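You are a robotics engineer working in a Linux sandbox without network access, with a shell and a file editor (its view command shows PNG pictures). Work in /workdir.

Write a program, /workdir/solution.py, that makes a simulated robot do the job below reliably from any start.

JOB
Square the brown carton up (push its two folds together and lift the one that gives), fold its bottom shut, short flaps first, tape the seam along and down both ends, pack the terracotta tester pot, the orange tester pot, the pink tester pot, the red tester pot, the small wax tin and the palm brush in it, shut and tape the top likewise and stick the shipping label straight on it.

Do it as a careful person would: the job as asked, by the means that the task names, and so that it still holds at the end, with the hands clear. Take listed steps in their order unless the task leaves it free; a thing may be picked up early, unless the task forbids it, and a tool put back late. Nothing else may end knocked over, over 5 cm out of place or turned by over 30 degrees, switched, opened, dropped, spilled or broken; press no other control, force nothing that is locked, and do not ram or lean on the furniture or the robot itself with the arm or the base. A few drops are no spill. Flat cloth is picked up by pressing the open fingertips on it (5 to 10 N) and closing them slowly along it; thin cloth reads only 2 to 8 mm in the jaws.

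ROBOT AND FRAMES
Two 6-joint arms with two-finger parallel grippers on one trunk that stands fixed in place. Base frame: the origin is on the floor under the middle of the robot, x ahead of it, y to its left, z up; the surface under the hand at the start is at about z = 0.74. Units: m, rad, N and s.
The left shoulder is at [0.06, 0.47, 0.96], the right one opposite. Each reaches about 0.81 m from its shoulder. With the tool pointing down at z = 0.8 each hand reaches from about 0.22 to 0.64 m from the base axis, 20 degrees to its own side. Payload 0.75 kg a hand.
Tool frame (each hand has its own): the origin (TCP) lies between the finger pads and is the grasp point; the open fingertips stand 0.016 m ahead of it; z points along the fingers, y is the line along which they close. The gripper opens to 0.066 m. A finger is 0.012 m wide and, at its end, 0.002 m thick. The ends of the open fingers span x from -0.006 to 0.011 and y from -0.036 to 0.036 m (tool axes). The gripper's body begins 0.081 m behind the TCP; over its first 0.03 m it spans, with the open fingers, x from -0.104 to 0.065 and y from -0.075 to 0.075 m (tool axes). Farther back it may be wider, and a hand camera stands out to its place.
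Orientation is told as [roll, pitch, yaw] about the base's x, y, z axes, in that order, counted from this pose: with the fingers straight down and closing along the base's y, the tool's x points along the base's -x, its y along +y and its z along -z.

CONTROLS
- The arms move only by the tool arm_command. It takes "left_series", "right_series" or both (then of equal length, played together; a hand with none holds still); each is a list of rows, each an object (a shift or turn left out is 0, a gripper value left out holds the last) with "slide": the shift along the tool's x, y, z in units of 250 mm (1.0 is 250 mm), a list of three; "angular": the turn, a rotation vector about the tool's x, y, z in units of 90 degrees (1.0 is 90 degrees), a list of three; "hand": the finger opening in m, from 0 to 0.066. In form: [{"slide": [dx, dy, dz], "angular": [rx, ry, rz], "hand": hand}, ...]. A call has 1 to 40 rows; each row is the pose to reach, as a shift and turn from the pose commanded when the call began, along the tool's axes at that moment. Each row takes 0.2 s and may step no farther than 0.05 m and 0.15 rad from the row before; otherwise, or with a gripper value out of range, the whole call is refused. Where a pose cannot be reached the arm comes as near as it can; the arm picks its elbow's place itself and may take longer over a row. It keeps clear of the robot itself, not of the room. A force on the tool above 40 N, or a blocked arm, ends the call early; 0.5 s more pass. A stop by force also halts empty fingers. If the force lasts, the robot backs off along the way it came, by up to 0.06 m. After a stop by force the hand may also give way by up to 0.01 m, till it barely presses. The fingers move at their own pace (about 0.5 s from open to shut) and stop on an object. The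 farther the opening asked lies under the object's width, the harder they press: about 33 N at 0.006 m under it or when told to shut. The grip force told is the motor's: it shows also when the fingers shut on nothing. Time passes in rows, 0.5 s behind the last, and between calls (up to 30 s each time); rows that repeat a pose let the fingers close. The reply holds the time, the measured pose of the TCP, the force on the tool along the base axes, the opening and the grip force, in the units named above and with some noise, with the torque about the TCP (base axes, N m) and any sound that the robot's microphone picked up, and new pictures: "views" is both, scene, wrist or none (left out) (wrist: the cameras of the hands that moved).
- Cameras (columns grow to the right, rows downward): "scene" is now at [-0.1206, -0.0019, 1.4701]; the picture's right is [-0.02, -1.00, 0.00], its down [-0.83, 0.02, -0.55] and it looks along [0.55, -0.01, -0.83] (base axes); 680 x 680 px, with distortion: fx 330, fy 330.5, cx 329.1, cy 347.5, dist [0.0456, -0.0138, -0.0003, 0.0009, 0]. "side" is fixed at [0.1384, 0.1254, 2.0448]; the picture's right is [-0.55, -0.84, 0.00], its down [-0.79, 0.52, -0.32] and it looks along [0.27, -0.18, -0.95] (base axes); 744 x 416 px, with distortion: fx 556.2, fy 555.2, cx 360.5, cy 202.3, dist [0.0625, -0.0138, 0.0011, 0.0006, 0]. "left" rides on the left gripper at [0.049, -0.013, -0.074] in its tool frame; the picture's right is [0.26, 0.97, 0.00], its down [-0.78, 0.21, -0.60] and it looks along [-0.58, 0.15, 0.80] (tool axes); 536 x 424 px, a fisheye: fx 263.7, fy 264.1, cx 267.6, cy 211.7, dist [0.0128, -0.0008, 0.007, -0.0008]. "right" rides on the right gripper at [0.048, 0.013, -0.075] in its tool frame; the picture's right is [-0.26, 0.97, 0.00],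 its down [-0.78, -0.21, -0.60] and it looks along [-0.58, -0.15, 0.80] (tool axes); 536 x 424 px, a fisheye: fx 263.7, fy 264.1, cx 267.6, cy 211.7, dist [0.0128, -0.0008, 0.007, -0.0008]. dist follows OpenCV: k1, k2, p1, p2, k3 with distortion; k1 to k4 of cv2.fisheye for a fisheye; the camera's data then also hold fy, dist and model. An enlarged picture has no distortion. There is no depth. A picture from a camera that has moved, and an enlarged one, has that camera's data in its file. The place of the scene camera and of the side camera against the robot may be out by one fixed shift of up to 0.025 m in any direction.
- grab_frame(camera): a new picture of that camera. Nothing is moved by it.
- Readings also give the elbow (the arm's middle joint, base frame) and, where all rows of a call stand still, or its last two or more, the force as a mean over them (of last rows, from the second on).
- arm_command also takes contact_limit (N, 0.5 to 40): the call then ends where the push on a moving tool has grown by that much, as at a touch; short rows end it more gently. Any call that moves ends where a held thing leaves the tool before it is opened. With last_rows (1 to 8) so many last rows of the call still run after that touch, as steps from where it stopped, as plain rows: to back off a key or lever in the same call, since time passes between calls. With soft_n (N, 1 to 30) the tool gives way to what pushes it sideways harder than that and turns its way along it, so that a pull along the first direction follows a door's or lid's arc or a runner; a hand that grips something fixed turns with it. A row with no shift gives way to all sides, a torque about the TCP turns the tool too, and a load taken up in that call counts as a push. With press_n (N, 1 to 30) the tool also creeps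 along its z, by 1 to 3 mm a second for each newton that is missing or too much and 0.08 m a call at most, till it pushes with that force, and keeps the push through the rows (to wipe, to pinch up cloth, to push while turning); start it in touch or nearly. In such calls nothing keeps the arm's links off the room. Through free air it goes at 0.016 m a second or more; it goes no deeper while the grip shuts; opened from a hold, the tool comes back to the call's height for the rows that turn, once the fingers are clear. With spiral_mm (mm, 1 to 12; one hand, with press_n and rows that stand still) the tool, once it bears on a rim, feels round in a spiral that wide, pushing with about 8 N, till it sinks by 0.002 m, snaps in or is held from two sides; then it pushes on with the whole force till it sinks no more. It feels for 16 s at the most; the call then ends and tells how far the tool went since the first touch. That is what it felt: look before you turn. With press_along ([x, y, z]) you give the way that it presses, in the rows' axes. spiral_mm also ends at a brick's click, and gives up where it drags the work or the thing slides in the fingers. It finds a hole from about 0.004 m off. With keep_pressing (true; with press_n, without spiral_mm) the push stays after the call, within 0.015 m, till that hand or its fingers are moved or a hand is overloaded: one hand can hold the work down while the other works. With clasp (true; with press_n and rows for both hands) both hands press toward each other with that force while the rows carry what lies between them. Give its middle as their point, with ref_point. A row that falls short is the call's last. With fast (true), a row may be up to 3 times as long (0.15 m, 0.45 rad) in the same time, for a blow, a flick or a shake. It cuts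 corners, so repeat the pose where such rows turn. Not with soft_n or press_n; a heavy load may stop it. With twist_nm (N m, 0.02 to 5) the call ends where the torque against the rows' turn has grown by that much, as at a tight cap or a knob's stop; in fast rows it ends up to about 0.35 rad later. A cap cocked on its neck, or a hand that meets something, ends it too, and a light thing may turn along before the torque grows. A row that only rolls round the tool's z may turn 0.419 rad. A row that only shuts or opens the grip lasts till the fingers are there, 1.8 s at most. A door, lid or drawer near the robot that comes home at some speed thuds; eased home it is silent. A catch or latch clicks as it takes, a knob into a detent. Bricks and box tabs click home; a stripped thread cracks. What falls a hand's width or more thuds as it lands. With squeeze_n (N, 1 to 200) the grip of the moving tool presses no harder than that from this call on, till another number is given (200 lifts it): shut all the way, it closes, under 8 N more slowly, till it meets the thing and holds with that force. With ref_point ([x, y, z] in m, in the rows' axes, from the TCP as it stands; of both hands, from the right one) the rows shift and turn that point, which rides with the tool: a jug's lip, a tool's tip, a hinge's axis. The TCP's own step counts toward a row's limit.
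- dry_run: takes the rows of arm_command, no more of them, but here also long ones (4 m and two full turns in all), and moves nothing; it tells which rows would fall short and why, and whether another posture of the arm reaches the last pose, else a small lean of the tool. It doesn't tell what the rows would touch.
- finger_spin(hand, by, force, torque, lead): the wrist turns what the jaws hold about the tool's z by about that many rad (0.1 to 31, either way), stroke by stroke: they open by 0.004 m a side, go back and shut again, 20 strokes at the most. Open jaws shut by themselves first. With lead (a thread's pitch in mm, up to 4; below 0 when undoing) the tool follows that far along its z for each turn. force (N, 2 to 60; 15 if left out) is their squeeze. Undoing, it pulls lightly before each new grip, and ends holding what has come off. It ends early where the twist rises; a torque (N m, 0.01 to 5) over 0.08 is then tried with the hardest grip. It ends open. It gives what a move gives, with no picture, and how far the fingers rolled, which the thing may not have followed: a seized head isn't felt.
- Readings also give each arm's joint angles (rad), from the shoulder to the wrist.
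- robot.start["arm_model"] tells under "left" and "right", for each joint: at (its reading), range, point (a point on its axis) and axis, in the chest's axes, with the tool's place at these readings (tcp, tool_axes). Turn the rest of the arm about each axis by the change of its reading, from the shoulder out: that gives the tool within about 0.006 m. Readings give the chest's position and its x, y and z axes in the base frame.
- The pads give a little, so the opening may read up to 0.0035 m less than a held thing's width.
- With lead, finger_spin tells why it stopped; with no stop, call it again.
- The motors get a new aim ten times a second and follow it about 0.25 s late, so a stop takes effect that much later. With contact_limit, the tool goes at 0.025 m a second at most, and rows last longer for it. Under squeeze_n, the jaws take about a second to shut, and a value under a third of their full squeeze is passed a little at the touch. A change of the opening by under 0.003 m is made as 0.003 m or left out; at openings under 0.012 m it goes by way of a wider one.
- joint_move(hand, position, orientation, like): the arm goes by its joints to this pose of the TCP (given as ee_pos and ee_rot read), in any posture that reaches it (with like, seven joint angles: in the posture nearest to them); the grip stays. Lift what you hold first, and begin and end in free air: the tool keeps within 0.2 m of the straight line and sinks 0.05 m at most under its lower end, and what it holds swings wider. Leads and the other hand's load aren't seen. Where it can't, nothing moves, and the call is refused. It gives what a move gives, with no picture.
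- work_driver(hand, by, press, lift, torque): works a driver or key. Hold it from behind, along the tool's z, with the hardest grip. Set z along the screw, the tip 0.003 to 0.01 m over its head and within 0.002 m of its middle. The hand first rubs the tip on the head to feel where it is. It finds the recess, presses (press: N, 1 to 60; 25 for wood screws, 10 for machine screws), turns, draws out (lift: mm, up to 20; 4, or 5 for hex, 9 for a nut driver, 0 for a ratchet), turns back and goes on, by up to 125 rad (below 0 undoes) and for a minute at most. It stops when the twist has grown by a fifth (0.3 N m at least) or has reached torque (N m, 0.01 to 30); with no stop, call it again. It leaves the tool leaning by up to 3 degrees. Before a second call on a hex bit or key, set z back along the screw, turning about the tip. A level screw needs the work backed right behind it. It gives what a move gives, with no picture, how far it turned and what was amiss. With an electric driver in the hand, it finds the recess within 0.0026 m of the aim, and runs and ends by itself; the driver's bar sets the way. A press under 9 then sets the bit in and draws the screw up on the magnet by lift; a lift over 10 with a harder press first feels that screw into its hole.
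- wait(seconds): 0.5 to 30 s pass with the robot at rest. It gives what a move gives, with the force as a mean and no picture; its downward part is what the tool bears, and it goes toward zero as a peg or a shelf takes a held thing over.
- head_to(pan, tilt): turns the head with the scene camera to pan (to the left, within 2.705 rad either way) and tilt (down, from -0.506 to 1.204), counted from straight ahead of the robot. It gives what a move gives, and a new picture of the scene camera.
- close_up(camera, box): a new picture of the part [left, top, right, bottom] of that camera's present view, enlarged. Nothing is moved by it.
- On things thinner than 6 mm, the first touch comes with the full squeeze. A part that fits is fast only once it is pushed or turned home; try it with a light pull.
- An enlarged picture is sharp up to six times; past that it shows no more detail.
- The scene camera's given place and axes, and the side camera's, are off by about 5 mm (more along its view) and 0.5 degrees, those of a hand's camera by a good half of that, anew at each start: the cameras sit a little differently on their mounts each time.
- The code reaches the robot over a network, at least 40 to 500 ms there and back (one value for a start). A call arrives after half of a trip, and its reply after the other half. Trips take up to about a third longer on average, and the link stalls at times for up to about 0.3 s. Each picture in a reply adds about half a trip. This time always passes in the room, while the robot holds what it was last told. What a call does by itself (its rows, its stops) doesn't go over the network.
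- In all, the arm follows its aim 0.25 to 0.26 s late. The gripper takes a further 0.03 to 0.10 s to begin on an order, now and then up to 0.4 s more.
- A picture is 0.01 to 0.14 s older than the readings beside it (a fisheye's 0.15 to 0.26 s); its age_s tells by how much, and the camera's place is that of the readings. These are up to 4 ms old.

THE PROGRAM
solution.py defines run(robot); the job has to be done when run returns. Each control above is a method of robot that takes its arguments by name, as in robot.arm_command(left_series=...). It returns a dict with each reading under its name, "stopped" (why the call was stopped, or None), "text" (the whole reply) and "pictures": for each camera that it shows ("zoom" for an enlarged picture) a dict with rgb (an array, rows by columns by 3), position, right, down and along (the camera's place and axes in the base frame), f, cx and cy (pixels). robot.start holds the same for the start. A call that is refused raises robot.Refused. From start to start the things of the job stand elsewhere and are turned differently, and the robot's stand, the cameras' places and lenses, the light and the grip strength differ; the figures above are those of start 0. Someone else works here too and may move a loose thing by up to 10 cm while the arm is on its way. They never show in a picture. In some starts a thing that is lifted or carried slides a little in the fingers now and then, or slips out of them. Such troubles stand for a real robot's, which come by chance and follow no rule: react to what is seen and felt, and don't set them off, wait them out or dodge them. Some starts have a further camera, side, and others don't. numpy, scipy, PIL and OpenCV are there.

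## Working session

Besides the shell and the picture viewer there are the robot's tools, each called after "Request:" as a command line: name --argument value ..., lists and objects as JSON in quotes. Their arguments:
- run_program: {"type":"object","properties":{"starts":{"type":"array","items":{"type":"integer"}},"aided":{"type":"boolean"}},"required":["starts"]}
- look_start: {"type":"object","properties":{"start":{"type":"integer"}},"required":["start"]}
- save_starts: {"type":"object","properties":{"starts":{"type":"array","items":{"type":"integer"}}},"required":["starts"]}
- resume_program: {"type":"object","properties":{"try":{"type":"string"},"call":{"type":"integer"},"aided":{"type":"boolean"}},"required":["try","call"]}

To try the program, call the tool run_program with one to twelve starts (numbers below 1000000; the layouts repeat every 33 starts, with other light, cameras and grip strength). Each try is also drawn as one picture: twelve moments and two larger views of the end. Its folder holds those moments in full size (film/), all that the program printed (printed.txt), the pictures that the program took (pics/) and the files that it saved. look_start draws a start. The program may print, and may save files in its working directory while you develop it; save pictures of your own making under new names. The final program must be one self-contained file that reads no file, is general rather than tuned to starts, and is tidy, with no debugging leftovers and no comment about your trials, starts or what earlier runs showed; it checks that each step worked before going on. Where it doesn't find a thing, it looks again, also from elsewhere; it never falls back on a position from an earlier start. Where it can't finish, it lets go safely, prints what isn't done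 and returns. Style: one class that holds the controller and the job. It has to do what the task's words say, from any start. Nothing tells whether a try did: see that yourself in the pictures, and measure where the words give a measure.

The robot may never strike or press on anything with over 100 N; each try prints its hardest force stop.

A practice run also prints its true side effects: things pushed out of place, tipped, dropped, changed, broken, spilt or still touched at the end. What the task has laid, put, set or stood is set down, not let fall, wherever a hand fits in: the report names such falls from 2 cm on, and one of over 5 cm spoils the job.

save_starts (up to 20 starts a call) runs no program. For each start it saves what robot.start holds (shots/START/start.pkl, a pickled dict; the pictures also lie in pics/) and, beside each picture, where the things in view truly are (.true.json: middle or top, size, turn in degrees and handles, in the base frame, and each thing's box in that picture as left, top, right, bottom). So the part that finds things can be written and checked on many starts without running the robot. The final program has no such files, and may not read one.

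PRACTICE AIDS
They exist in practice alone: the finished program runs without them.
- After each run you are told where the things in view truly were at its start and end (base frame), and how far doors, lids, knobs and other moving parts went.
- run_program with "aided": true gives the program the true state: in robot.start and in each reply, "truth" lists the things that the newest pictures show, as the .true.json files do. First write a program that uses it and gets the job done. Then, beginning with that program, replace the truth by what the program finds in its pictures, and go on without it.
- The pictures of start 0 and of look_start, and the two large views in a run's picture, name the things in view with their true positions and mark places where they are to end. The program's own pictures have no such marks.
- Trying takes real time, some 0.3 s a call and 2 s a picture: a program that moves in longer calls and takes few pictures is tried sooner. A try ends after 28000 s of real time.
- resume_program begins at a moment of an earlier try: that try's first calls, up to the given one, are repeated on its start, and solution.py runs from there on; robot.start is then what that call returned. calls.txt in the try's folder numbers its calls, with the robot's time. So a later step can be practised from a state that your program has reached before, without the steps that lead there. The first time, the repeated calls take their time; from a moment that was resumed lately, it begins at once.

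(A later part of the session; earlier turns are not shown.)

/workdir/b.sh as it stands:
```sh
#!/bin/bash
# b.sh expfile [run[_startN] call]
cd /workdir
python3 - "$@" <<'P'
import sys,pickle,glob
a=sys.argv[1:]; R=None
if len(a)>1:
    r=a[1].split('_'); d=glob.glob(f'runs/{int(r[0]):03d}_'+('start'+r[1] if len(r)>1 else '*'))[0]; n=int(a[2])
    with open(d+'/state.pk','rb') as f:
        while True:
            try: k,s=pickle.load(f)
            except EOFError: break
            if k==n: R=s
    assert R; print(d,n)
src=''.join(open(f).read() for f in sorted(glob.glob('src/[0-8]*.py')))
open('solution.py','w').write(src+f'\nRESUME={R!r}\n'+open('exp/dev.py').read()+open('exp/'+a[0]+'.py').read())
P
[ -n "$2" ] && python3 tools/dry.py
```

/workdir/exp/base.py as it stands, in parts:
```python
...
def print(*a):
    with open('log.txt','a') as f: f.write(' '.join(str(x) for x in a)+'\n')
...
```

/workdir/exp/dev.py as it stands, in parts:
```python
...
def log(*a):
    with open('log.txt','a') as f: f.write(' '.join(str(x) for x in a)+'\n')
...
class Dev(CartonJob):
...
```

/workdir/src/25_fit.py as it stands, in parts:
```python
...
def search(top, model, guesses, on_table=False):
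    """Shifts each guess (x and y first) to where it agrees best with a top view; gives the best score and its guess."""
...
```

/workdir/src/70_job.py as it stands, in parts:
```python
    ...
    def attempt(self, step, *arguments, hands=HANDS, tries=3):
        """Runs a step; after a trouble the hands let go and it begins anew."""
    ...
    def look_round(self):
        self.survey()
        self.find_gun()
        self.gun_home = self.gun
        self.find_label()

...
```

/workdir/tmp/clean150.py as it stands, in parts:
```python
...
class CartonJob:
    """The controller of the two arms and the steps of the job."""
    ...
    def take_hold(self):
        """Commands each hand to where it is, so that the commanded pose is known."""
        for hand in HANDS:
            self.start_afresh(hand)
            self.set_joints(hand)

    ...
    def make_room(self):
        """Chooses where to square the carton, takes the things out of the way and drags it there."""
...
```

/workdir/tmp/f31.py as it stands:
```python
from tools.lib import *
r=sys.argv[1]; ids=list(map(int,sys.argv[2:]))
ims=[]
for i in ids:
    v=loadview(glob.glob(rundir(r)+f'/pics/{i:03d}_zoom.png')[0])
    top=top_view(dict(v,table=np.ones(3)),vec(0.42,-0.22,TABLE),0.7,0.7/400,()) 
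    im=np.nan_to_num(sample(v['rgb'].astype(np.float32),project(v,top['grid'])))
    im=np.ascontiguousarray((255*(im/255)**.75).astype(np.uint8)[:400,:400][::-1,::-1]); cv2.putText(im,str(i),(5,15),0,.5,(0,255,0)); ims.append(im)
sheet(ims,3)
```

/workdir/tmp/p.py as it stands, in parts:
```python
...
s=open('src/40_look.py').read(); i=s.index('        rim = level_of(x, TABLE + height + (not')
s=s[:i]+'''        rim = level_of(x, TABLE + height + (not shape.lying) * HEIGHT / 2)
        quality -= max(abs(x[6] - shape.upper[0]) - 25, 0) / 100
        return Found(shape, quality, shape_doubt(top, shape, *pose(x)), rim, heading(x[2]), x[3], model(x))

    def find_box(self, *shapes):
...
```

View /workdir/tmp/m.png

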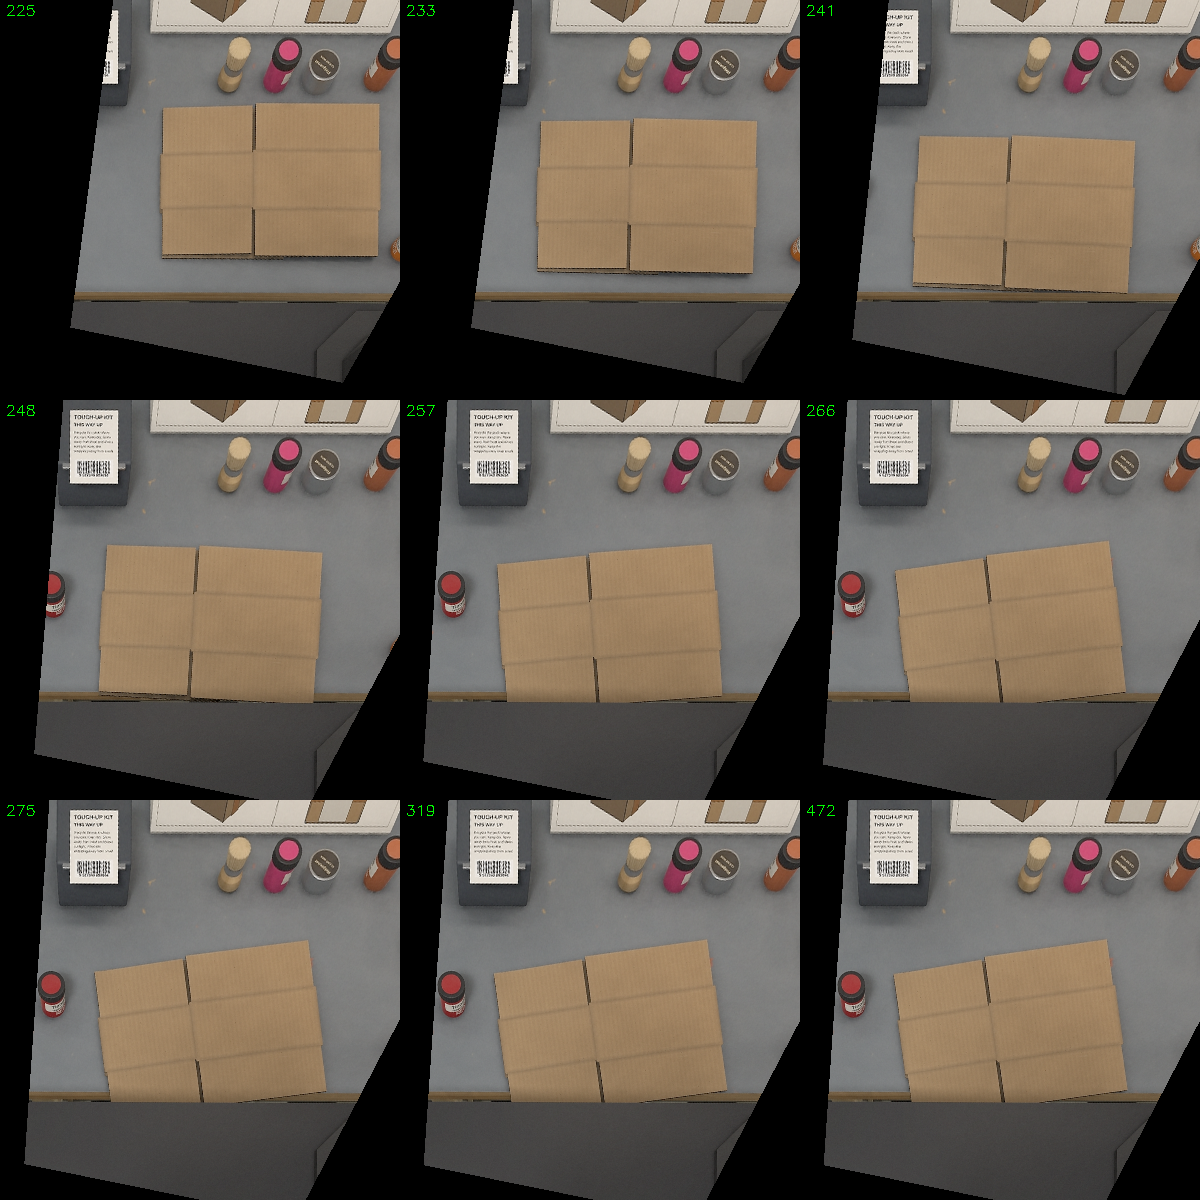

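```bash
cd /workdir; grep -n "PLATFORM =\|WORK_GROUND =\|^WORK\|^LENGTH\|FLAT_TOP =" -A1 src/10_geom.py; sed -n 80,140p exp/dev.py; cat exp/full.py; python3 - <<'E'
import glob,os,json
fs=sorted(glob.glob('runs/155_start24/pics/*_zoom.png'),key=lambda f:int(os.path.basename(f).split('_')[0]))
print([int(os.path.basename(f).split('_')[0]) for f in fs][:90])
E
```

```text
44:LENGTH, WIDTH, HEIGHT, FLAP, CARD, SLOT = 0.22, 0.16, 0.102, 0.08, 0.0034, 0.0074
45-FLAT_TOP, SHORT_HINGE, LONG_HINGE = 0.0122, 0.1117, 0.0817
--
52:WORK, ON_SIDE = np.array([[0.395, -0.19, -59.0], [0.46, -0.14, -73.0]])
53-
--
245:PLATFORM = block((-0.13, 0), 0.85, 0, (0.31, 0.8))
246:WORK_GROUND = [block(WORK, 1.0, 0.02, (0.115, 0.1), heading(WORK[2])), block(ON_SIDE, 1.0, 0.01, (0.115, 0.09), heading(ON_SIDE[2]))]
247-
        try: super().find_things(*a)
        finally: log('  seeks',s.seeks)
        log(f'  #{s.n} things',' '.join(f"{n[:3]}{mm(p[:2]).tolist()}"+(f"L{p[2]:.0f}" if len(p)>2 else '')+(f"e{mm(p[:2]-s.TT[n]['centre'][:2]).tolist()}" if n in s.TT else '') for n,p in s.things.items()).replace(', ',','))
    def seek(s,tops,model,others,*a,**k):
        r=super().seek(tops,model,others,*a,**k); s.seeks=getattr(s,'seeks','')[-200:]+' %s%d'%('-' if r[0] is None else 'L' if len(r[0])>2 and a[0]<.2 else '',100*LF[1]); return r
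    def lower(s,*a):
        r=super().lower(*a); log(f'  #{s.n} lowered to',mm(r),'at',mm(a[2][:2])); return r
    def fit_box(s,*a):
        r=super().fit_box(*a); s.qs+=' %d/%d'%(100*r[1],100*r[2]); return r
    def find_box(s,*a):
        s.qs=''
        try: r=super().find_box(*a)
        except RuntimeError: log('  q',s.qs); s.truth(); raise
        log(f'  #{s.n} box',s.rim,round(bearing(s.axis),1),'q%s skew %.1f'%(s.qs,s.skew),*tuple(r),boxerr(s,r.lying)); s.truth(); return r
    def measure_gun(s):
        try: super().measure_gun()
        finally: log('  hold q %.2f'%LF[1],round(LF[0][0],1),mm(LF[0][1:])); roller(s)
    def taped(s,*a):
        r=super().taped(*a); r==1 or log('  taped',round(r,2),a[1] if np.ndim(a[1])==0 else 'top'); return r
    def check_label(s):
        try: super().check_label()
        finally: q=(LF[1],LF[0][2]-bearing(s.axis),level_of(LF[0]-s.rim,0)@turn(Z,bearing(s.axis))); t=s.T.get('shipping label'); log('  label q %.2f yaw %.1f'%q[:2],mm(q[2][:2]),t and (t['yaw'],t.get('tilt'),t['centre']),round(bearing(s.axis),1))
    def confirm(s,h,name,model,guess,*a):
        try: p=super().confirm(h,name,model,guess,*a)
        except RuntimeError: log('  confirm q %.2f'%LF[1]); raise
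        t=truegun(s) if name=='tape gun' else next((vec(*s.T[k]['centre']) for k in NAMES if NAMES[k]==name and k in s.T),None)
        log(f'  #{s.n} confirm',mm((p-guess)[:2]),'q %.2f'%LF[1],'' if t is None else 'err %s'%mm(p[:2]-t[:2])); return p
def traced(name):
    def f(s,*a,**k):
        log(f"#{s.n} t={s.now['time_s']:.0f} real={time.time()-s.t0:.0f} > {name}",*[x if isinstance(x,(str,int)) else np.round(x,3) for x in a if isinstance(x,(str,int,float)) or getattr(x,'ndim',0)==1])
        try: return getattr(CartonJob,name)(s,*a,**k)
        except RuntimeError as e: log(f'#{s.n} !! {name}:',e); raise
    return f
for _n in 'pick drag_flat turn_flat open_carton reopen_carton stand_up lay_down fold_short_flaps fold_long_flaps hold_seam tip_gun take_gun start_strip finish_strip put_gun_back let_go stick_label'.split():
    if hasattr(CartonJob,_n): setattr(Dev,_n,traced(_n))
class Dry(Dev):
    def find_box(s,shape,*a):
        h=WIDTH/2+CARD if shape.lying else HEIGHT/2+(FLAP if shape.lower==0 else .001); s.rim=level_of(s.rim,TABLE+h+(not shape.lying)*HEIGHT/2); s.skew=0; return shape
    def find_things(s,*a): pass
    find_label=find_flat=find_things
    def find_gun(s): return ON_PLATE
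    def confirm(s,h,name,model,guess,*a): s.w=THINGS[name].grip[0] if name in THINGS else .02; return guess
    def opening(s,h): o=s.now[h+'_opening']; return o if o>0 else getattr(s,'w',.02)
    def taped(s,*a): return 1.
    def held_back(s,h): return np.zeros(3)
    def check_label(s): pass
    measure_gun=check_label
    def free_spots(s,name,zones): return [np.r_[x,y,t] for x in np.arange(.3,.6,.02) for y in np.arange(-.1,.1,.02) if clearance(vec(x,y,TABLE)[None],s.hurdles())>.05 for t in ([()] if len(s.things[name])==2 else range(0,180,20))]
def run(robot):
    b=(Dry if DRY else Dev)(robot)
    try: script(b)
    except Exception:
        import traceback; log(' '.join(l.split(',',1)[-1].strip() for l in traceback.format_exc().split('\n')[1:] if 'solution.py' in l and not l.endswith('in f') or l[:1].isalpha())[-300:])
    b.dump(); log(f"end #{b.n} t={b.now['time_s']:.0f} real={time.time()-b.t0:.0f}")
def trueflat(b):
    if 'brown carton' in b.T: t=b.T['brown carton']; c=vec(*t['centre'][:2],.74)
    elif 'inside' in b.T: t=b.T['inside']; c=vec(*t['top'][:2],.74)+0.045*heading(t['yaw']+90)
    else: return
    yaw=t['yaw']
    ax=[v['axis'] for k,v in b.T.items() if k.endswith('wall')]
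    if ax: yaw=yaw+wrap(bearing(ax[0])+90-yaw,180)
def script(b):
    b.work()
[10, 68, 69, 70, 72, 73, 74, 75, 76, 77, 78, 79, 80, 81, 82, 84, 85, 86, 87, 88, 116, 117, 146, 154, 163, 173, 182, 190, 199, 207, 215, 224, 233, 241, 250, 258, 266, 275, 283, 291, 300, 308, 316, 325, 333, 341, 349, 358, 365, 374, 382, 389, 406, 407, 408, 409, 410, 411, 412, 413, 414, 415, 424, 432, 439, 445, 462, 463, 478, 479, 505, 506, 507, 508, 509, 524, 589, 590, 605, 620, 625, 626, 627, 628, 629, 630, 631, 632, 633, 665]
```

```bash
cd /workdir; cat > exp/e105.py <<'E'
def script(b):
    b.take_hold(); b.look_round()
    n=[0]; tf=Dev.turn_flat
    def turn_flat(s,angle):
        n[0]+=1
        if n[0]>7: raise KeyError('enough')
        s.quiet=False
        try: tf(s,angle)
        finally: s.quiet=True
    Dev.turn_flat=turn_flat
    mf=CartonJob.move_flat
    def move_flat(s,place):
        log('target',place); mf(s,place)
    Dev.move_flat=move_flat
    b.make_room()
E
./b.sh e105; ./py tmp/f31.py 155_24 146 163 182 199 215 233 258 349 382
```

```text
(no output)
```

View /workdir/tmp/m.png

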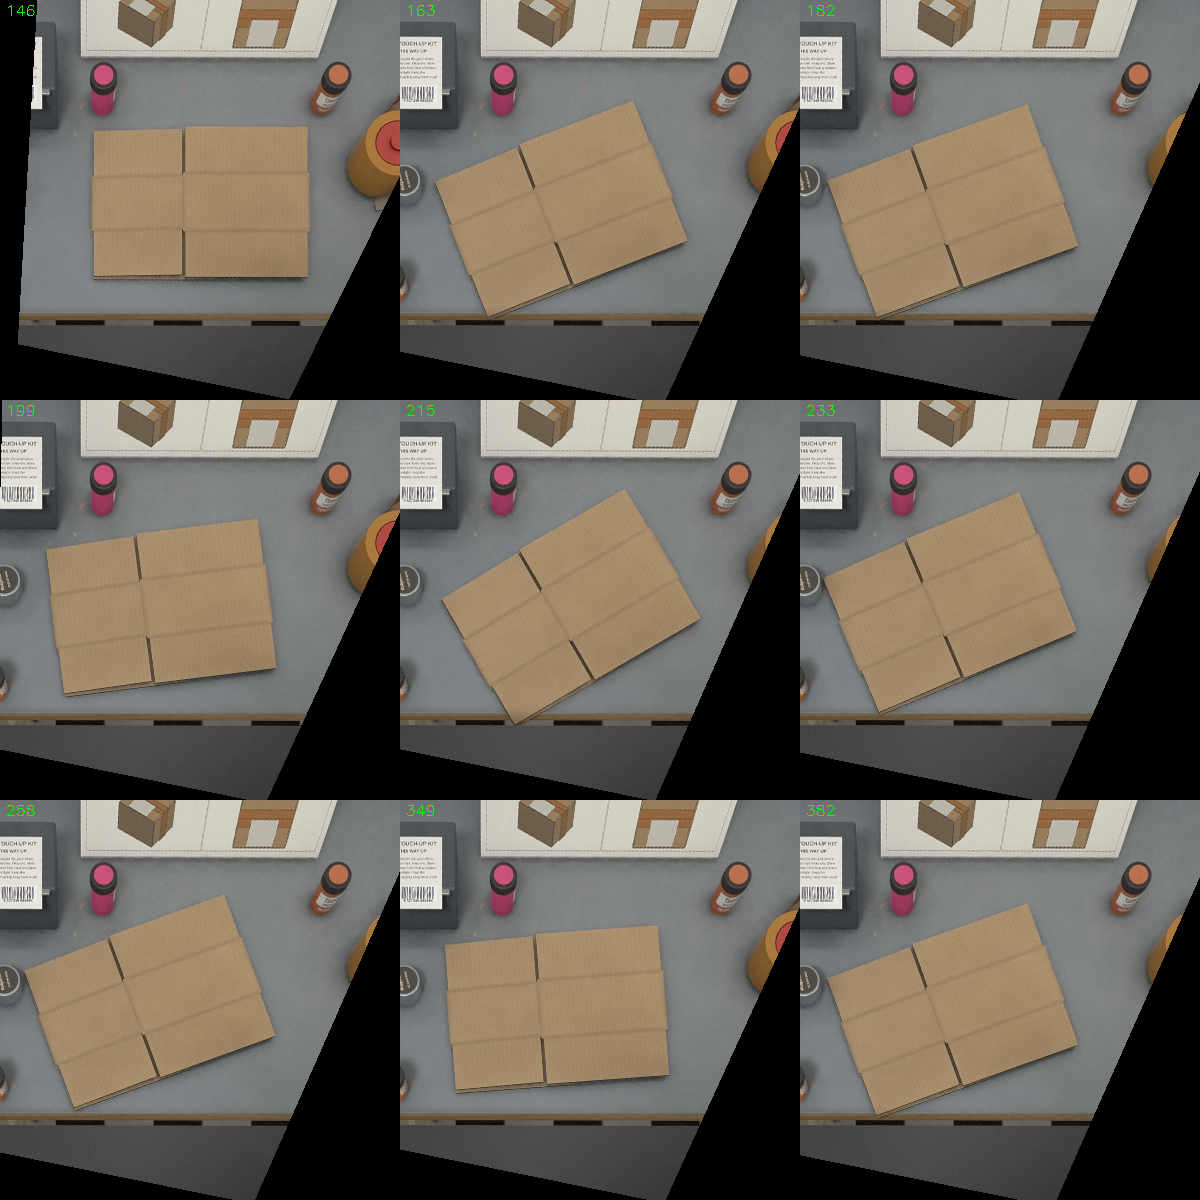

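Request:
run_program --starts '[31,24]' --aided true

```text
start 31: the program ran to its end; ended at 151 s after 75 calls; force stops 0; side effects: none; picture: runs/156_start31/film.png
truly, at the start (base frame, m): brown carton middle [0.43, -0.255, 0.742], turned -90.0 degrees; terracotta tester pot middle [0.473, -0.057, 0.766], turned -179.0 degrees; brown carton inside top [0.385, -0.255, 0.823], turned -90.0 degrees; orange tester pot middle [0.301, -0.032, 0.766], turned -87.0 degrees; pink tester pot middle [0.375, -0.1, 0.766], turned 19.0 degrees; red tester pot middle [0.39, 0.044, 0.766], turned -45.0 degrees; small wax tin middle [0.279, -0.096, 0.754], turned 92.0 degrees; palm brush middle [0.6, -0.182, 0.771], turned -152.0 degrees; shipping label middle [0.59, -0.025, 0.815], turned -90.0 degrees; brown carton back wall middle [0.43, -0.415, 0.751], turned to 178.0 degrees (shut 90.0, open 0.0); brown carton back bottom flap middle [0.339, -0.415, 0.751], turned to 0.0 degrees (shut 90.0, open 0.0); brown carton front bottom flap middle [0.339, -0.255, 0.742], turned to 0.0 degrees (shut 90.0, open 0.0); brown carton left wall middle [0.43, -0.225, 0.748], turned to 2.0 degrees (shut 90.0, open 0.0); brown carton left bottom flap middle [0.343, -0.225, 0.748], turned to 0.0 degrees (shut 90.0, open 0.0); brown carton back top flap middle [0.521, -0.415, 0.751], turned to 0.0 degrees (shut 90.0, open 0.0); brown carton front top flap middle [0.521, -0.255, 0.742], turned to 0.0 degrees (shut 90.0, open 0.0)
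truly, at the end (base frame, m): brown carton middle [0.43, -0.255, 0.742], turned -90.0 degrees; terracotta tester pot middle [0.473, -0.057, 0.766], turned -179.0 degrees; brown carton inside top [0.385, -0.255, 0.823], turned -90.0 degrees; orange tester pot middle [0.301, -0.032, 0.766], turned -87.0 degrees; pink tester pot middle [0.375, -0.1, 0.766], turned 19.0 degrees; red tester pot middle [0.39, 0.044, 0.766], turned -45.0 degrees; small wax tin middle [0.279, -0.096, 0.754], turned 92.0 degrees; palm brush middle [0.612, -0.265, 0.771], turned -166.0 degrees; shipping label middle [0.59, -0.025, 0.815], turned -90.0 degrees; brown carton left top flap middle [0.517, -0.225, 0.748], turned to 0.0 degrees (shut 90.0, open 0.0); brown carton front top flap middle [0.521, -0.255, 0.742], turned to 0.0 degrees (shut 90.0, open 0.0); label feeder middle [0.616, -0.025, 0.777], turned -90.0 degrees; brown carton left wall middle [0.43, -0.225, 0.748], turned to 2.0 degrees (shut 90.0, open 0.0); carton leaflet middle [0.789, -0.335, 0.873], turned -90.0 degrees; brown carton back top flap middle [0.521, -0.415, 0.751], turned to 0.0 degrees (shut 90.0, open 0.0); brown carton left bottom flap middle [0.343, -0.225, 0.748], turned to 0.0 degrees (shut 90.0, open 0.0)
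truly, parts that move: brown carton back wall turns from 90 (shut) to 0 (open) degrees: 178 at the start, 178 to 178 on the way, 178 at the end; brown carton back bottom flap turns from 90 (shut) to 0 (open) degrees: 0 at the start, 0 to 0 on the way, 0 at the end; brown carton front bottom flap turns from 90 (shut) to 0 (open) degrees: 0 at the start, 0 to 0 on the way, 0 at the end; brown carton left wall turns from 90 (shut) to 0 (open) degrees: 2 at the start, 2 to 2 on the way, 2 at the end; brown carton left bottom flap turns from 90 (shut) to 0 (open) degrees: 0 at the start, 0 to 0 on the way, 0 at the end; brown carton back top flap turns from 90 (shut) to 0 (open) degrees: 0 at the start, 0 to 0 on the way, 0 at the end; brown carton front top flap turns from 90 (shut) to 0 (open) degrees: 0 at the start, 0 to 0 on the way, 0 at the end; brown carton right bottom flap turns from 90 (shut) to 0 (open) degrees: -0 at the start, -0 to -0 on the way, -0 at the end

start 24: the program ran to its end; ended at 183 s after 101 calls; force stops 0; side effects: none; picture: runs/156_start24/film.png
truly, at the start (base frame, m): terracotta tester pot middle [0.468, 0.009, 0.766], turned -20.0 degrees; brown carton inside top [0.385, -0.155, 0.823], turned -90.0 degrees; orange tester pot middle [0.28, 0.125, 0.766], turned 24.0 degrees; pink tester pot middle [0.611, -0.063, 0.766], turned 48.0 degrees; red tester pot middle [0.558, 0.185, 0.766], turned 136.0 degrees; small wax tin middle [0.392, 0.006, 0.754], turned 14.0 degrees; palm brush middle [0.392, 0.165, 0.771], turned 116.0 degrees; shipping label middle [0.59, 0.075, 0.815], turned -90.0 degrees; brown carton left bottom flap middle [0.343, -0.125, 0.748], turned to 0.0 degrees (shut 90.0, open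 0.0); brown carton front bottom flap middle [0.339, -0.155, 0.742], turned to 0.0 degrees (shut 90.0, open 0.0); brown carton left wall middle [0.43, -0.125, 0.748], turned to 2.0 degrees (shut 90.0, open 0.0); brown carton back bottom flap middle [0.339, -0.315, 0.751], turned to 0.0 degrees (shut 90.0, open 0.0); brown carton left top flap middle [0.517, -0.125, 0.748], turned to 0.0 degrees (shut 90.0, open 0.0); brown carton back wall middle [0.43, -0.315, 0.751], turned to 178.0 degrees (shut 90.0, open 0.0); brown carton front top flap middle [0.521, -0.155, 0.742], turned to 0.0 degrees (shut 90.0, open 0.0)
truly, at the end (base frame, m): brown carton middle [0.43, -0.155, 0.742], turned -90.0 degrees; terracotta tester pot middle [0.53, 0.001, 0.766], turned -20.0 degrees; brown carton inside top [0.385, -0.155, 0.823], turned -90.0 degrees; orange tester pot middle [0.28, 0.125, 0.766], turned 24.0 degrees; pink tester pot middle [0.611, -0.063, 0.766], turned 48.0 degrees; red tester pot middle [0.558, 0.185, 0.766], turned 136.0 degrees; small wax tin middle [0.454, 0.105, 0.754], turned 14.0 degrees; palm brush middle [0.392, 0.165, 0.771], turned 116.0 degrees; shipping label middle [0.59, 0.075, 0.815], turned -90.0 degrees; brown carton left wall middle [0.43, -0.125, 0.748], turned to 2.0 degrees (shut 90.0, open 0.0); brown carton left top flap middle [0.517, -0.125, 0.748], turned to 0.0 degrees (shut 90.0, open 0.0); label feeder middle [0.616, 0.075, 0.777], turned -90.0 degrees; brown carton front top flap middle [0.521, -0.155, 0.742], turned to 0.0 degrees (shut 90.0, open 0.0); brown carton left bottom flap middle [0.343, -0.125, 0.748], turned to 0.0 degrees (shut 90.0, open 0.0); brown carton front bottom flap middle [0.339, -0.155, 0.742],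 turned to 0.0 degrees (shut 90.0, open 0.0); brown carton back wall middle [0.43, -0.315, 0.751], turned to 178.0 degrees (shut 90.0, open 0.0)
truly, parts that move: brown carton left bottom flap turns from 90 (shut) to 0 (open) degrees: 0 at the start, 0 to 0 on the way, 0 at the end; brown carton front bottom flap turns from 90 (shut) to 0 (open) degrees: 0 at the start, 0 to 0 on the way, 0 at the end; brown carton left wall turns from 90 (shut) to 0 (open) degrees: 2 at the start, 2 to 2 on the way, 2 at the end; brown carton back bottom flap turns from 90 (shut) to 0 (open) degrees: 0 at the start, 0 to 0 on the way, 0 at the end; brown carton left top flap turns from 90 (shut) to 0 (open) degrees: 0 at the start, 0 to 0 on the way, 0 at the end; brown carton back wall turns from 90 (shut) to 0 (open) degrees: 178 at the start, 178 to 178 on the way, 178 at the end; brown carton front top flap turns from 90 (shut) to 0 (open) degrees: 0 at the start, 0 to 0 on the way, 0 at the end; brown carton back top flap turns from 90 (shut) to 0 (open) degrees: 0 at the start, 0 to 0 on the way, 0 at the end
```

```bash
cd /workdir; cat runs/156_start31/log.txt | cut -c1-250; echo; cat runs/156_start24/log.txt | cut -c1-250; grep -h "drag_flat\|turn_flat\| flat \[" runs/151_start{36,39,40}/log.txt | cut -c1-120 | head -60
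```

```text
  #8 flat [  0.447  -0.34  -89.836] err 17 -5 0.2
  #53 flat [  0.446  -0.34  -89.909] err 16 -5 0.1
  gunq  84 {'centre': [0.464, -0.666, 0.769], 'yaw': 10.0, 'tilt': 0}
  #56 gun [ 0.426 -0.691  9.446] 0 err -2 -3 -0.6
  #59 label [ 0.592 -0.029 -0.734] err 2 -4 -0.7
  #60 flat [  0.431  -0.336 -90.017] err 1 -1 -0.0
  seeks  90 91 89 88 86 81
  #68 things ter[476,-60]e[3,-3] red[394,42]e[4,-2] ora[304,-34]e[3,-2] pin[377,-102]e[2,-2] wax[281,-97]e[2,-1] pal[600,-185]e[0,-3]
#70 t=124 real=131 > pick right palm brush 0.035
  confirm q -0.00
#75 !! pick: the palm brush is not where it was
line 2164, in run line 2234, in script line 1363, in make_room line 1313, in shift_thing line 1248, in pick line 2137, in confirm line 1147, in confirm RuntimeError: the palm brush is not where it was
end #75 t=151 real=138

  #8 flat [  0.408  -0.218 -89.867] err -22 17 0.1
  #53 flat [  0.408  -0.218 -89.751] err -22 17 0.2
  gunq  83 {'centre': [0.464, -0.566, 0.769], 'yaw': 10.0, 'tilt': 0}
  #56 gun [ 0.43  -0.585 10.344] 0 err 1 3 0.3
  #59 label [ 0.586  0.077 -1.458] err -4 2 -1.5
  #60 flat [  0.43   -0.232 -89.311] err 0 3 0.7
  seeks  84 88 86 88 83 83
  #68 things red[556,186]e[-2,1] ter[466,11]e[-2,2] pin[609,-61]e[-2,2] ora[279,126]e[-1,1] wax[391,8]e[-1,2] pal[390,166]e[-2,1]
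#70 t=119 real=125 > pick left wax tin 0.035
  #75 confirm [-1  2] q 0.81 err [-3  4]
  #90 lowered to -3 at [450 110]
#96 t=172 real=159 > pick right terracotta pot 0.035
  confirm q -0.04
#101 !! pick: the terracotta pot is not where it was
line 2164, in run line 2234, in script line 1363, in make_room line 1313, in shift_thing line 1248, in pick line 2137, in confirm line 1147, in confirm RuntimeError: the terracotta pot is not where it was
end #101 t=183 real=167
  #8 flat [  0.441  -0.25  -58.888] err -2 26 0.9
  #52 flat [  0.441  -0.25  -59.001] err -1 26 0.8
  #59 flat [  0.44   -0.275 -59.151] err -2 1 0.7
  #119 flat [  0.44   -0.275 -59.126] err -2 1 0.7
#119 t=209 real=253 > drag_flat [0.012 0.054 0.   ]
  #126 flat [  0.452  -0.217 -59.185] err -2 1 0.9
#126 t=226 real=271 > turn_flat -13.815
  #134 flat [  0.449  -0.192 -87.772] err -2 1 0.5
#134 t=244 real=289 > turn_flat 14.772
  #142 flat [  0.449  -0.178 -64.467] err -3 0 0.8
#142 t=259 real=303 > turn_flat -8.533
  #150 flat [  0.444  -0.164 -80.1  ] err -3 1 0.7
#150 t=278 real=322 > drag_flat [ 0.011 -0.043  0.   ]
  #157 flat [  0.462  -0.214 -80.561] err -2 1 0.8
#157 t=296 real=340 > turn_flat 7.561
  #165 flat [  0.466  -0.207 -70.322] err -2 0 0.5
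#165 t=311 real=355 > drag_flat [-0.011  0.001  0.   ]
  #172 flat [  0.456  -0.204 -70.518] err -2 1 0.9
  #177 flat [  0.456  -0.204 -70.366] err -2 1 1.0
  #194 flat [  0.474  -0.232 -71.846] err -2 1 0.6
  #203 flat [  0.474  -0.232 -71.862] err -2 1 0.6
#203 t=370 real=437 > drag_flat [-0.018  0.026  0.   ]
  #210 flat [  0.453  -0.202 -71.959] err -3 1 0.5
  #215 flat [  0.453  -0.201 -71.816] err -3 1 0.7
  #8 flat [  0.387  -0.211 -76.934] err -8 -6 1.0
  #54 flat [  0.387  -0.211 -76.935] err -8 -6 1.0
  #61 flat [  0.39   -0.203 -76.823] err -5 1 1.1
  #85 flat [  0.39   -0.203 -76.811] err -4 1 1.1
  #119 flat [  0.39   -0.203 -76.84 ] err -5 1 1.1
#119 t=184 real=241 > drag_flat [-0.017  0.006  0.   ]
  #126 flat [  0.376  -0.195 -77.852] err -3 1 0.6
  #131 flat [  0.376  -0.194 -77.675] err -3 2 0.8
  #8 flat [  0.521  -0.208 -96.018] err 14 9 0.9
  #53 flat [  0.521  -0.208 -96.008] err 14 9 0.9
  #60 flat [  0.509  -0.213 -95.864] err 2 4 1.0
  #120 flat [  0.509  -0.213 -95.873] err 2 4 1.0
#120 t=240 real=285 > drag_flat [-0.055 -0.005  0.   ]
  #127 flat [   0.458   -0.216 -100.378] err 2 4 1.2
#127 t=259 real=303 > turn_flat 16.0
  #135 flat [  0.457  -0.199 -74.351] err 1 4 1.2
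#135 t=276 real=319 > drag_flat [-0.042 -0.023  0.   ]
  #142 flat [  0.421  -0.22  -76.739] err 2 4 1.2
  #147 flat [  0.421  -0.219 -76.739] err 2 5 1.2
```

```bash
cd /workdir; cat > exp/e105.py <<'E'
def script(b):
    b.take_hold(); b.look_round()
    n=[0]; tf=Dev.turn_flat
    def turn_flat(s,angle):
        n[0]+=1
        if n[0]>6: raise KeyError('enough')
        s.quiet=False
        try: tf(s,angle)
        finally: s.quiet=True
    Dev.turn_flat=turn_flat
    mf=CartonJob.move_flat
    def move_flat(s,place):
        log('target',place); mf(s,place)
    Dev.move_flat=move_flat
    b.attempt(b.make_room)
E
./b.sh e105; cat > tmp/g.py <<'E'
import glob,re
rows=[]
for f in sorted(glob.glob('runs/1[345]*/log.txt')):
    if int(f[5:8])<139: continue
    last=None; ask=None
    for l in open(f):
        m=re.search(r'flat \[\s*(\S+)\s+(\S+)\s+(\S+?)\s*\]',l)
        if m and '>' not in l:
            cur=list(map(float,m.groups()))
            if ask is not None: rows.append((f[5:16],ask,cur[2]-last[2],last,cur)); ask=None
            last=cur
        m=re.search(r'> turn_flat (\S+)',l)
        if m: ask=float(m.group(1))
for r in sorted(rows,key=lambda r:r[1]): print(r[0],'ask %.0f got %.0f'%r[1:3],'at %.2f %.2f %.0f'%tuple(r[3]),'d %d %d'%(1000*(r[4][0]-r[3][0]),1000*(r[4][1]-r[3][1])))
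E
python3 tmp/g.py
```

```text
148_start35 ask -16 got -7 at 0.48 -0.28 -8 d -1 16
148_start35 ask -16 got -7 at 0.48 -0.27 -14 d -6 19
148_start35 ask -16 got -8 at 0.44 -0.26 -21 d 5 13
148_start35 ask -16 got -9 at 0.45 -0.24 -29 d 1 8
148_start35 ask -16 got -32 at 0.45 -0.23 -38 d -9 26
151_start45 ask -16 got -31 at 0.43 -0.23 -38 d -10 22
151_start41 ask -16 got -26 at 0.42 -0.15 -57 d -2 20
148_start20 ask -15 got -26 at 0.40 -0.21 -65 d 0 19
151_start36 ask -14 got -29 at 0.45 -0.22 -59 d -3 24
148_start36 ask -14 got -28 at 0.45 -0.22 -59 d -2 23
139_start7/ ask -12 got -22 at 0.42 -0.22 -61 d -4 16
151_start41 ask -11 got -21 at 0.42 -0.15 -62 d -2 18
151_start41 ask -11 got -19 at 0.42 -0.15 -62 d -2 15
151_start41 ask -10 got -19 at 0.42 -0.15 -63 d -5 16
151_start41 ask -10 got -12 at 0.42 -0.15 -63 d -12 1
151_start46 ask -10 got -18 at 0.42 -0.21 -63 d -3 13
151_start50 ask -9 got -16 at 0.40 -0.23 -71 d -4 11
139_start14 ask -9 got -15 at 0.39 -0.21 -71 d -1 10
148_start14 ask -9 got -15 at 0.39 -0.21 -71 d 0 10
151_start47 ask -9 got -12 at 0.38 -0.20 -71 d -9 1
148_start22 ask -9 got -16 at 0.39 -0.13 -71 d -3 12
151_start36 ask -9 got -16 at 0.45 -0.18 -64 d -5 13
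151_start41 ask -8 got -14 at 0.42 -0.15 -65 d -5 11
148_start36 ask -8 got -14 at 0.45 -0.18 -65 d -6 11
151_start41 ask -8 got -14 at 0.42 -0.15 -65 d -2 9
151_start46 ask -6 got -11 at 0.42 -0.22 -67 d -3 10
148_start21 ask -6 got -11 at 0.44 -0.22 -74 d -5 10
139_start19 ask -6 got -12 at 0.42 -0.17 -74 d -5 10
139_start8/ ask -6 got -13 at 0.42 -0.13 -67 d -5 11
148_start35 ask -6 got -9 at 0.40 -0.22 -67 d -5 6
148_start21 ask -6 got -11 at 0.44 -0.22 -74 d -3 9
151_start41 ask -5 got -10 at 0.42 -0.15 -68 d -1 8
139_start7/ ask -5 got -11 at 0.42 -0.22 -68 d -3 10
139_start8/ ask -4 got -9 at 0.42 -0.15 -69 d -5 8
139_start16 ask -4 got -7 at 0.40 -0.21 -76 d -3 4
148_start21 ask -4 got -8 at 0.43 -0.20 -76 d -3 7
151_start45 ask -4 got -8 at 0.42 -0.20 -69 d -4 8
148_start16 ask -4 got -7 at 0.40 -0.21 -76 d -4 4
148_start36 ask -4 got -2 at 0.45 -0.20 -69 d 1 1
139_start7/ ask -4 got -9 at 0.42 -0.21 -69 d -3 6
148_start38 ask -4 got -8 at 0.44 -0.20 -76 d -7 8
139_start0/ ask 4 got -0 at 0.35 -0.23 -84 d 0 0
139_start0/ ask 4 got -0 at 0.35 -0.23 -84 d 0 0
139_start0/ ask 4 got -0 at 0.35 -0.23 -84 d 0 0
139_start0/ ask 4 got 0 at 0.35 -0.23 -84 d 0 0
139_start8/ ask 4 got 5 at 0.42 -0.14 -77 d 5 3
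151_start45 ask 4 got 7 at 0.41 -0.19 -77 d 0 6
139_start0/ ask 4 got 0 at 0.35 -0.23 -84 d 0 0
148_start38 ask 4 got 8 at 0.43 -0.20 -84 d 0 6
139_start0/ ask 5 got 0 at 0.35 -0.23 -85 d 0 0
151_start41 ask 5 got 8 at 0.42 -0.14 -78 d 0 7
139_start22 ask 5 got 1 at 0.39 -0.13 -85 d -3 0
139_start17 ask 5 got 2 at 0.39 -0.22 -85 d -3 0
151_start44 ask 5 got 9 at 0.41 -0.20 -85 d 1 8
139_start4/ ask 5 got 8 at 0.40 -0.22 -78 d -1 6
139_start7/ ask 5 got 7 at 0.42 -0.20 -78 d 3 6
151_start46 ask 5 got 8 at 0.41 -0.21 -78 d 2 6
139_start0/ ask 5 got 1 at 0.35 -0.23 -85 d -1 1
151_start42 ask 5 got 2 at 0.35 -0.18 -85 d -3 -1
139_start0/ ask 5 got 0 at 0.35 -0.23 -85 d 0 0
148_start21 ask 5 got 10 at 0.43 -0.21 -85 d -1 7
148_start21 ask 5 got 9 at 0.44 -0.21 -85 d 0 5
139_start19 ask 6 got 9 at 0.41 -0.16 -86 d 1 8
148_start4/ ask 6 got 9 at 0.40 -0.22 -79 d -1 7
151_start41 ask 6 got 9 at 0.41 -0.14 -79 d -1 6
139_start22 ask 6 got 3 at 0.40 -0.14 -86 d -3 -1
139_start0/ ask 6 got 0 at 0.35 -0.23 -86 d 0 0
148_start4/ ask 6 got 3 at 0.39 -0.22 -79 d -3 -1
151_start41 ask 6 got 8 at 0.41 -0.14 -79 d 4 4
148_start20 ask 6 got 2 at 0.39 -0.19 -86 d -3 0
139_start7/ ask 6 got 10 at 0.42 -0.21 -79 d 2 7
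139_start4/ ask 6 got 3 at 0.39 -0.22 -79 d -4 -1
148_start14 ask 6 got 4 at 0.39 -0.20 -86 d -4 -1
148_start20 ask 6 got 3 at 0.39 -0.22 -86 d -4 0
148_start21 ask 6 got 3 at 0.41 -0.23 -86 d -3 1
151_start41 ask 6 got 10 at 0.42 -0.14 -79 d 2 7
148_start36 ask 6 got 10 at 0.46 -0.21 -79 d 1 7
139_start14 ask 7 got 4 at 0.39 -0.20 -87 d -5 -1
139_start17 ask 7 got 2 at 0.39 -0.23 -87 d -3 1
139_start22 ask 7 got 2 at 0.39 -0.14 -87 d -3 1
139_start0/ ask 7 got 1 at 0.35 -0.23 -87 d -2 -1
139_start8/ ask 7 got 11 at 0.41 -0.12 -80 d -2 7
151_start50 ask 7 got 4 at 0.39 -0.22 -87 d -3 -2
148_start22 ask 7 got 4 at 0.39 -0.12 -87 d -4 -2
151_start36 ask 8 got 10 at 0.46 -0.21 -81 d 4 7
148_start38 ask 8 got 12 at 0.44 -0.21 -88 d 2 7
151_start41 ask 8 got 11 at 0.42 -0.13 -81 d 4 7
151_start46 ask 8 got 14 at 0.41 -0.19 -81 d -3 11
151_start41 ask 8 got 11 at 0.41 -0.13 -81 d 8 8
151_start41 ask 9 got 13 at 0.41 -0.13 -82 d 6 8
139_start19 ask 9 got 15 at 0.42 -0.18 -89 d 0 10
151_start44 ask 10 got 5 at 0.41 -0.20 -90 d -5 -1
151_start41 ask 10 got 11 at 0.42 -0.13 -83 d 16 5
139_start7/ ask 10 got 18 at 0.41 -0.20 -83 d -3 14
139_start0/ ask 11 got 4 at 0.36 -0.23 -91 d -3 0
148_start21 ask 11 got 17 at 0.43 -0.23 -91 d 1 10
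148_start20 ask 11 got 5 at 0.40 -0.19 -91 d -5 -1
148_start21 ask 11 got 17 at 0.44 -0.23 -91 d 3 12
148_start4/ ask 12 got 6 at 0.40 -0.22 -85 d -8 0
139_start4/ ask 12 got 5 at 0.39 -0.22 -85 d -7 0
148_start34 ask 12 got 9 at 0.40 -0.23 -85 d -6 -5
151_start42 ask 12 got 7 at 0.36 -0.18 -92 d -7 2
139_start8/ ask 12 got 18 at 0.42 -0.14 -85 d 3 11
148_start20 ask 12 got 6 at 0.40 -0.22 -92 d -10 0
148_start21 ask 13 got 6 at 0.42 -0.23 -93 d -9 2
148_start43 ask 13 got 10 at 0.41 -0.21 -93 d -5 -6
139_start22 ask 13 got 6 at 0.40 -0.13 -93 d -6 -2
139_start17 ask 13 got 7 at 0.40 -0.22 -93 d -6 -1
148_start36 ask 14 got 22 at 0.45 -0.19 -87 d -1 14
151_start46 ask 14 got 24 at 0.42 -0.22 -87 d -5 17
151_start36 ask 15 got 23 at 0.45 -0.19 -88 d 0 14
139_start0/ ask 16 got 26 at 0.49 -0.26 -104 d 0 16
139_start4/ ask 16 got 25 at 0.46 -0.23 -130 d 9 14
139_start4/ ask 16 got 8 at 0.43 -0.22 -108 d -8 1
139_start4/ ask 16 got 8 at 0.42 -0.22 -100 d -11 3
139_start4/ ask 16 got 7 at 0.41 -0.22 -92 d -12 -1
139_start7/ ask 16 got 25 at 0.46 -0.22 -92 d -2 15
148_start21 ask 16 got 8 at 0.40 -0.24 -109 d -9 1
148_start21 ask 16 got 8 at 0.43 -0.23 -101 d -11 2
148_start4/ ask 16 got 26 at 0.46 -0.23 -130 d 10 14
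148_start4/ ask 16 got 8 at 0.43 -0.22 -107 d -9 2
148_start4/ ask 16 got 8 at 0.42 -0.22 -99 d -11 2
148_start4/ ask 16 got 7 at 0.41 -0.22 -91 d -11 0
148_start46 ask 16 got 7 at 0.43 -0.26 -104 d -11 2
151_start40 ask 16 got 26 at 0.46 -0.22 -100 d -1 16
151_start41 ask 16 got 23 at 0.42 -0.20 -94 d 1 12
151_start46 ask 16 got 8 at 0.43 -0.27 -103 d -10 -1
151_start46 ask 16 got 7 at 0.42 -0.27 -95 d -10 2
```

Request:
run_program --starts '[31,24]' --aided true

```text
start 31: the program ran to its end; ended at 464 s after 261 calls; force stops 0; side effects: none; picture: runs/157_start31/film.png
truly, at the start (base frame, m): brown carton middle [0.43, -0.255, 0.742], turned -90.0 degrees; terracotta tester pot middle [0.473, -0.057, 0.766], turned -179.0 degrees; brown carton inside top [0.385, -0.255, 0.823], turned -90.0 degrees; orange tester pot middle [0.301, -0.032, 0.766], turned -87.0 degrees; pink tester pot middle [0.375, -0.1, 0.766], turned 19.0 degrees; red tester pot middle [0.39, 0.044, 0.766], turned -45.0 degrees; small wax tin middle [0.279, -0.096, 0.754], turned 92.0 degrees; palm brush middle [0.6, -0.182, 0.771], turned -152.0 degrees; shipping label middle [0.59, -0.025, 0.815], turned -90.0 degrees; brown carton back wall middle [0.43, -0.415, 0.751], turned to 178.0 degrees (shut 90.0, open 0.0); brown carton back bottom flap middle [0.339, -0.415, 0.751], turned to 0.0 degrees (shut 90.0, open 0.0); brown carton front bottom flap middle [0.339, -0.255, 0.742], turned to 0.0 degrees (shut 90.0, open 0.0); brown carton left wall middle [0.43, -0.225, 0.748], turned to 2.0 degrees (shut 90.0, open 0.0); brown carton left bottom flap middle [0.343, -0.225, 0.748], turned to 0.0 degrees (shut 90.0, open 0.0); brown carton back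 top flap middle [0.521, -0.415, 0.751], turned to 0.0 degrees (shut 90.0, open 0.0); brown carton front top flap middle [0.521, -0.255, 0.742], turned to 0.0 degrees (shut 90.0, open 0.0)
truly, at the end (base frame, m): brown carton middle [0.336, -0.145, 0.742], turned -80.0 degrees; terracotta tester pot middle [0.615, -0.52, 0.766], turned 136.0 degrees; brown carton inside top [0.292, -0.153, 0.823], turned -80.0 degrees; orange tester pot middle [0.405, 0.004, 0.762], turned -57.0 degrees; pink tester pot middle [0.61, -0.345, 0.766], turned 0.0 degrees; red tester pot middle [0.39, 0.044, 0.766], turned -45.0 degrees; small wax tin middle [0.612, -0.42, 0.754], turned 49.0 degrees; palm brush middle [0.615, -0.603, 0.771], turned 166.0 degrees; shipping label middle [0.59, -0.025, 0.815], turned -90.0 degrees; brown carton right bottom flap middle [0.283, -0.347, 0.745], turned to -0.0 degrees (shut 90.0, open 0.0); brown carton back bottom flap middle [0.274, -0.318, 0.751], turned to 0.0 degrees (shut 90.0, open 0.0); red tape gun middle [0.464, -0.666, 0.769], turned 10.0 degrees; brown carton back wall middle [0.364, -0.302, 0.751], turned to 178.0 degrees (shut 90.0, open 0.0); brown carton back top flap middle [0.454, -0.287, 0.751], turned to 0.4 degrees (shut 90.0, open 0.0); brown carton front bottom flap middle [0.246, -0.161, 0.742], turned to 0.0 degrees (shut 90.0, open 0.0); spindle middle [0.365, -0.915, 0.808], turned -90.0 degrees
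truly, parts that move: brown carton back wall turns from 90 (shut) to 0 (open) degrees: 178 at the start, 178 to 178 on the way, 178 at the end; brown carton back bottom flap turns from 90 (shut) to 0 (open) degrees: 0 at the start, 0 to 0 on the way, 0 at the end; brown carton front bottom flap turns from 90 (shut) to 0 (open) degrees: 0 at the start, 0 to 0 on the way, 0 at the end; brown carton left wall turns from 90 (shut) to 0 (open) degrees: 2 at the start, 2 to 2 on the way, 2 at the end; brown carton left bottom flap turns from 90 (shut) to 0 (open) degrees: 0 at the start, 0 to 0 on the way, 0 at the end; brown carton back top flap turns from 90 (shut) to 0 (open) degrees: 0 at the start, 0 to 0.4 on the way, 0.4 at the end; brown carton front top flap turns from 90 (shut) to 0 (open) degrees: 0 at the start, 0 to 0 on the way, 0 at the end; brown carton right bottom flap turns from 90 (shut) to 0 (open) degrees: -0 at the start, -0 to -0 on the way, -0 at the end
Trouble: the orange pot is not where it was.

start 24: the program ran to its end; ended at 369 s after 190 calls; force stops 0; side effects: none; picture: runs/157_start24/film.png
truly, at the start (base frame, m): terracotta tester pot middle [0.468, 0.009, 0.766], turned -20.0 degrees; brown carton inside top [0.385, -0.155, 0.823], turned -90.0 degrees; orange tester pot middle [0.28, 0.125, 0.766], turned 24.0 degrees; pink tester pot middle [0.611, -0.063, 0.766], turned 48.0 degrees; red tester pot middle [0.558, 0.185, 0.766], turned 136.0 degrees; small wax tin middle [0.392, 0.006, 0.754], turned 14.0 degrees; palm brush middle [0.392, 0.165, 0.771], turned 116.0 degrees; shipping label middle [0.59, 0.075, 0.815], turned -90.0 degrees; brown carton left bottom flap middle [0.343, -0.125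, 0.748], turned to 0.0 degrees (shut 90.0, open 0.0); brown carton front bottom flap middle [0.339, -0.155, 0.742], turned to 0.0 degrees (shut 90.0, open 0.0); brown carton left wall middle [0.43, -0.125, 0.748], turned to 2.0 degrees (shut 90.0, open 0.0); brown carton back bottom flap middle [0.339, -0.315, 0.751], turned to 0.0 degrees (shut 90.0, open 0.0); brown carton left top flap middle [0.517, -0.125, 0.748], turned to 0.0 degrees (shut 90.0, open 0.0); brown carton back wall middle [0.43, -0.315, 0.751], turned to 178.0 degrees (shut 90.0, open 0.0); brown carton front top flap middle [0.521, -0.155, 0.742], turned to 0.0 degrees (shut 90.0, open 0.0)
truly, at the end (base frame, m): brown carton middle [0.393, -0.107, 0.742], turned -69.0 degrees; terracotta tester pot middle [0.613, -0.451, 0.766], turned -67.0 degrees; brown carton inside top [0.352, -0.123, 0.823], turned -69.0 degrees; orange tester pot middle [0.28, 0.125, 0.766], turned 24.0 degrees; pink tester pot middle [0.611, -0.063, 0.766], turned 48.0 degrees; red tester pot middle [0.558, 0.185, 0.766], turned 136.0 degrees; small wax tin middle [0.454, 0.105, 0.754], turned 13.0 degrees; palm brush middle [0.392, 0.165, 0.771], turned 116.0 degrees; shipping label middle [0.59, 0.075, 0.815], turned -90.0 degrees; red tape gun middle [0.464, -0.566, 0.769], turned 10.0 degrees; brown carton back bottom flap middle [0.365, -0.289, 0.751], turned to 0.4 degrees (shut 90.0, open 0.0); spindle middle [0.365, -0.815, 0.808], turned -90.0 degrees; brown carton back wall middle [0.45, -0.256, 0.751], turned to 178.0 degrees (shut 90.0, open 0.0); spindle middle [0.365, -0.875, 0.808], turned -90.0 degrees
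truly, parts that move: brown carton left bottom flap turns from 90 (shut) to 0 (open) degrees: 0 at the start, 0 to 0 on the way, 0 at the end; brown carton front bottom flap turns from 90 (shut) to 0 (open) degrees: 0 at the start, 0 to 0 on the way, 0 at the end; brown carton left wall turns from 90 (shut) to 0 (open) degrees: 2 at the start, 2 to 2 on the way, 2 at the end; brown carton back bottom flap turns from 90 (shut) to 0 (open) degrees: 0 at the start, 0 to 0.5 on the way, 0.4 at the end; brown carton left top flap turns from 90 (shut) to 0 (open) degrees: 0 at the start, 0 to 0 on the way, 0 at the end; brown carton back wall turns from 90 (shut) to 0 (open) degrees: 178 at the start, 178 to 178 on the way, 178 at the end; brown carton front top flap turns from 90 (shut) to 0 (open) degrees: 0 at the start, 0 to 0 on the way, 0 at the end; brown carton back top flap turns from 90 (shut) to 0 (open) degrees: 0 at the start, 0 to 0.4 on the way, 0.4 at the end
```

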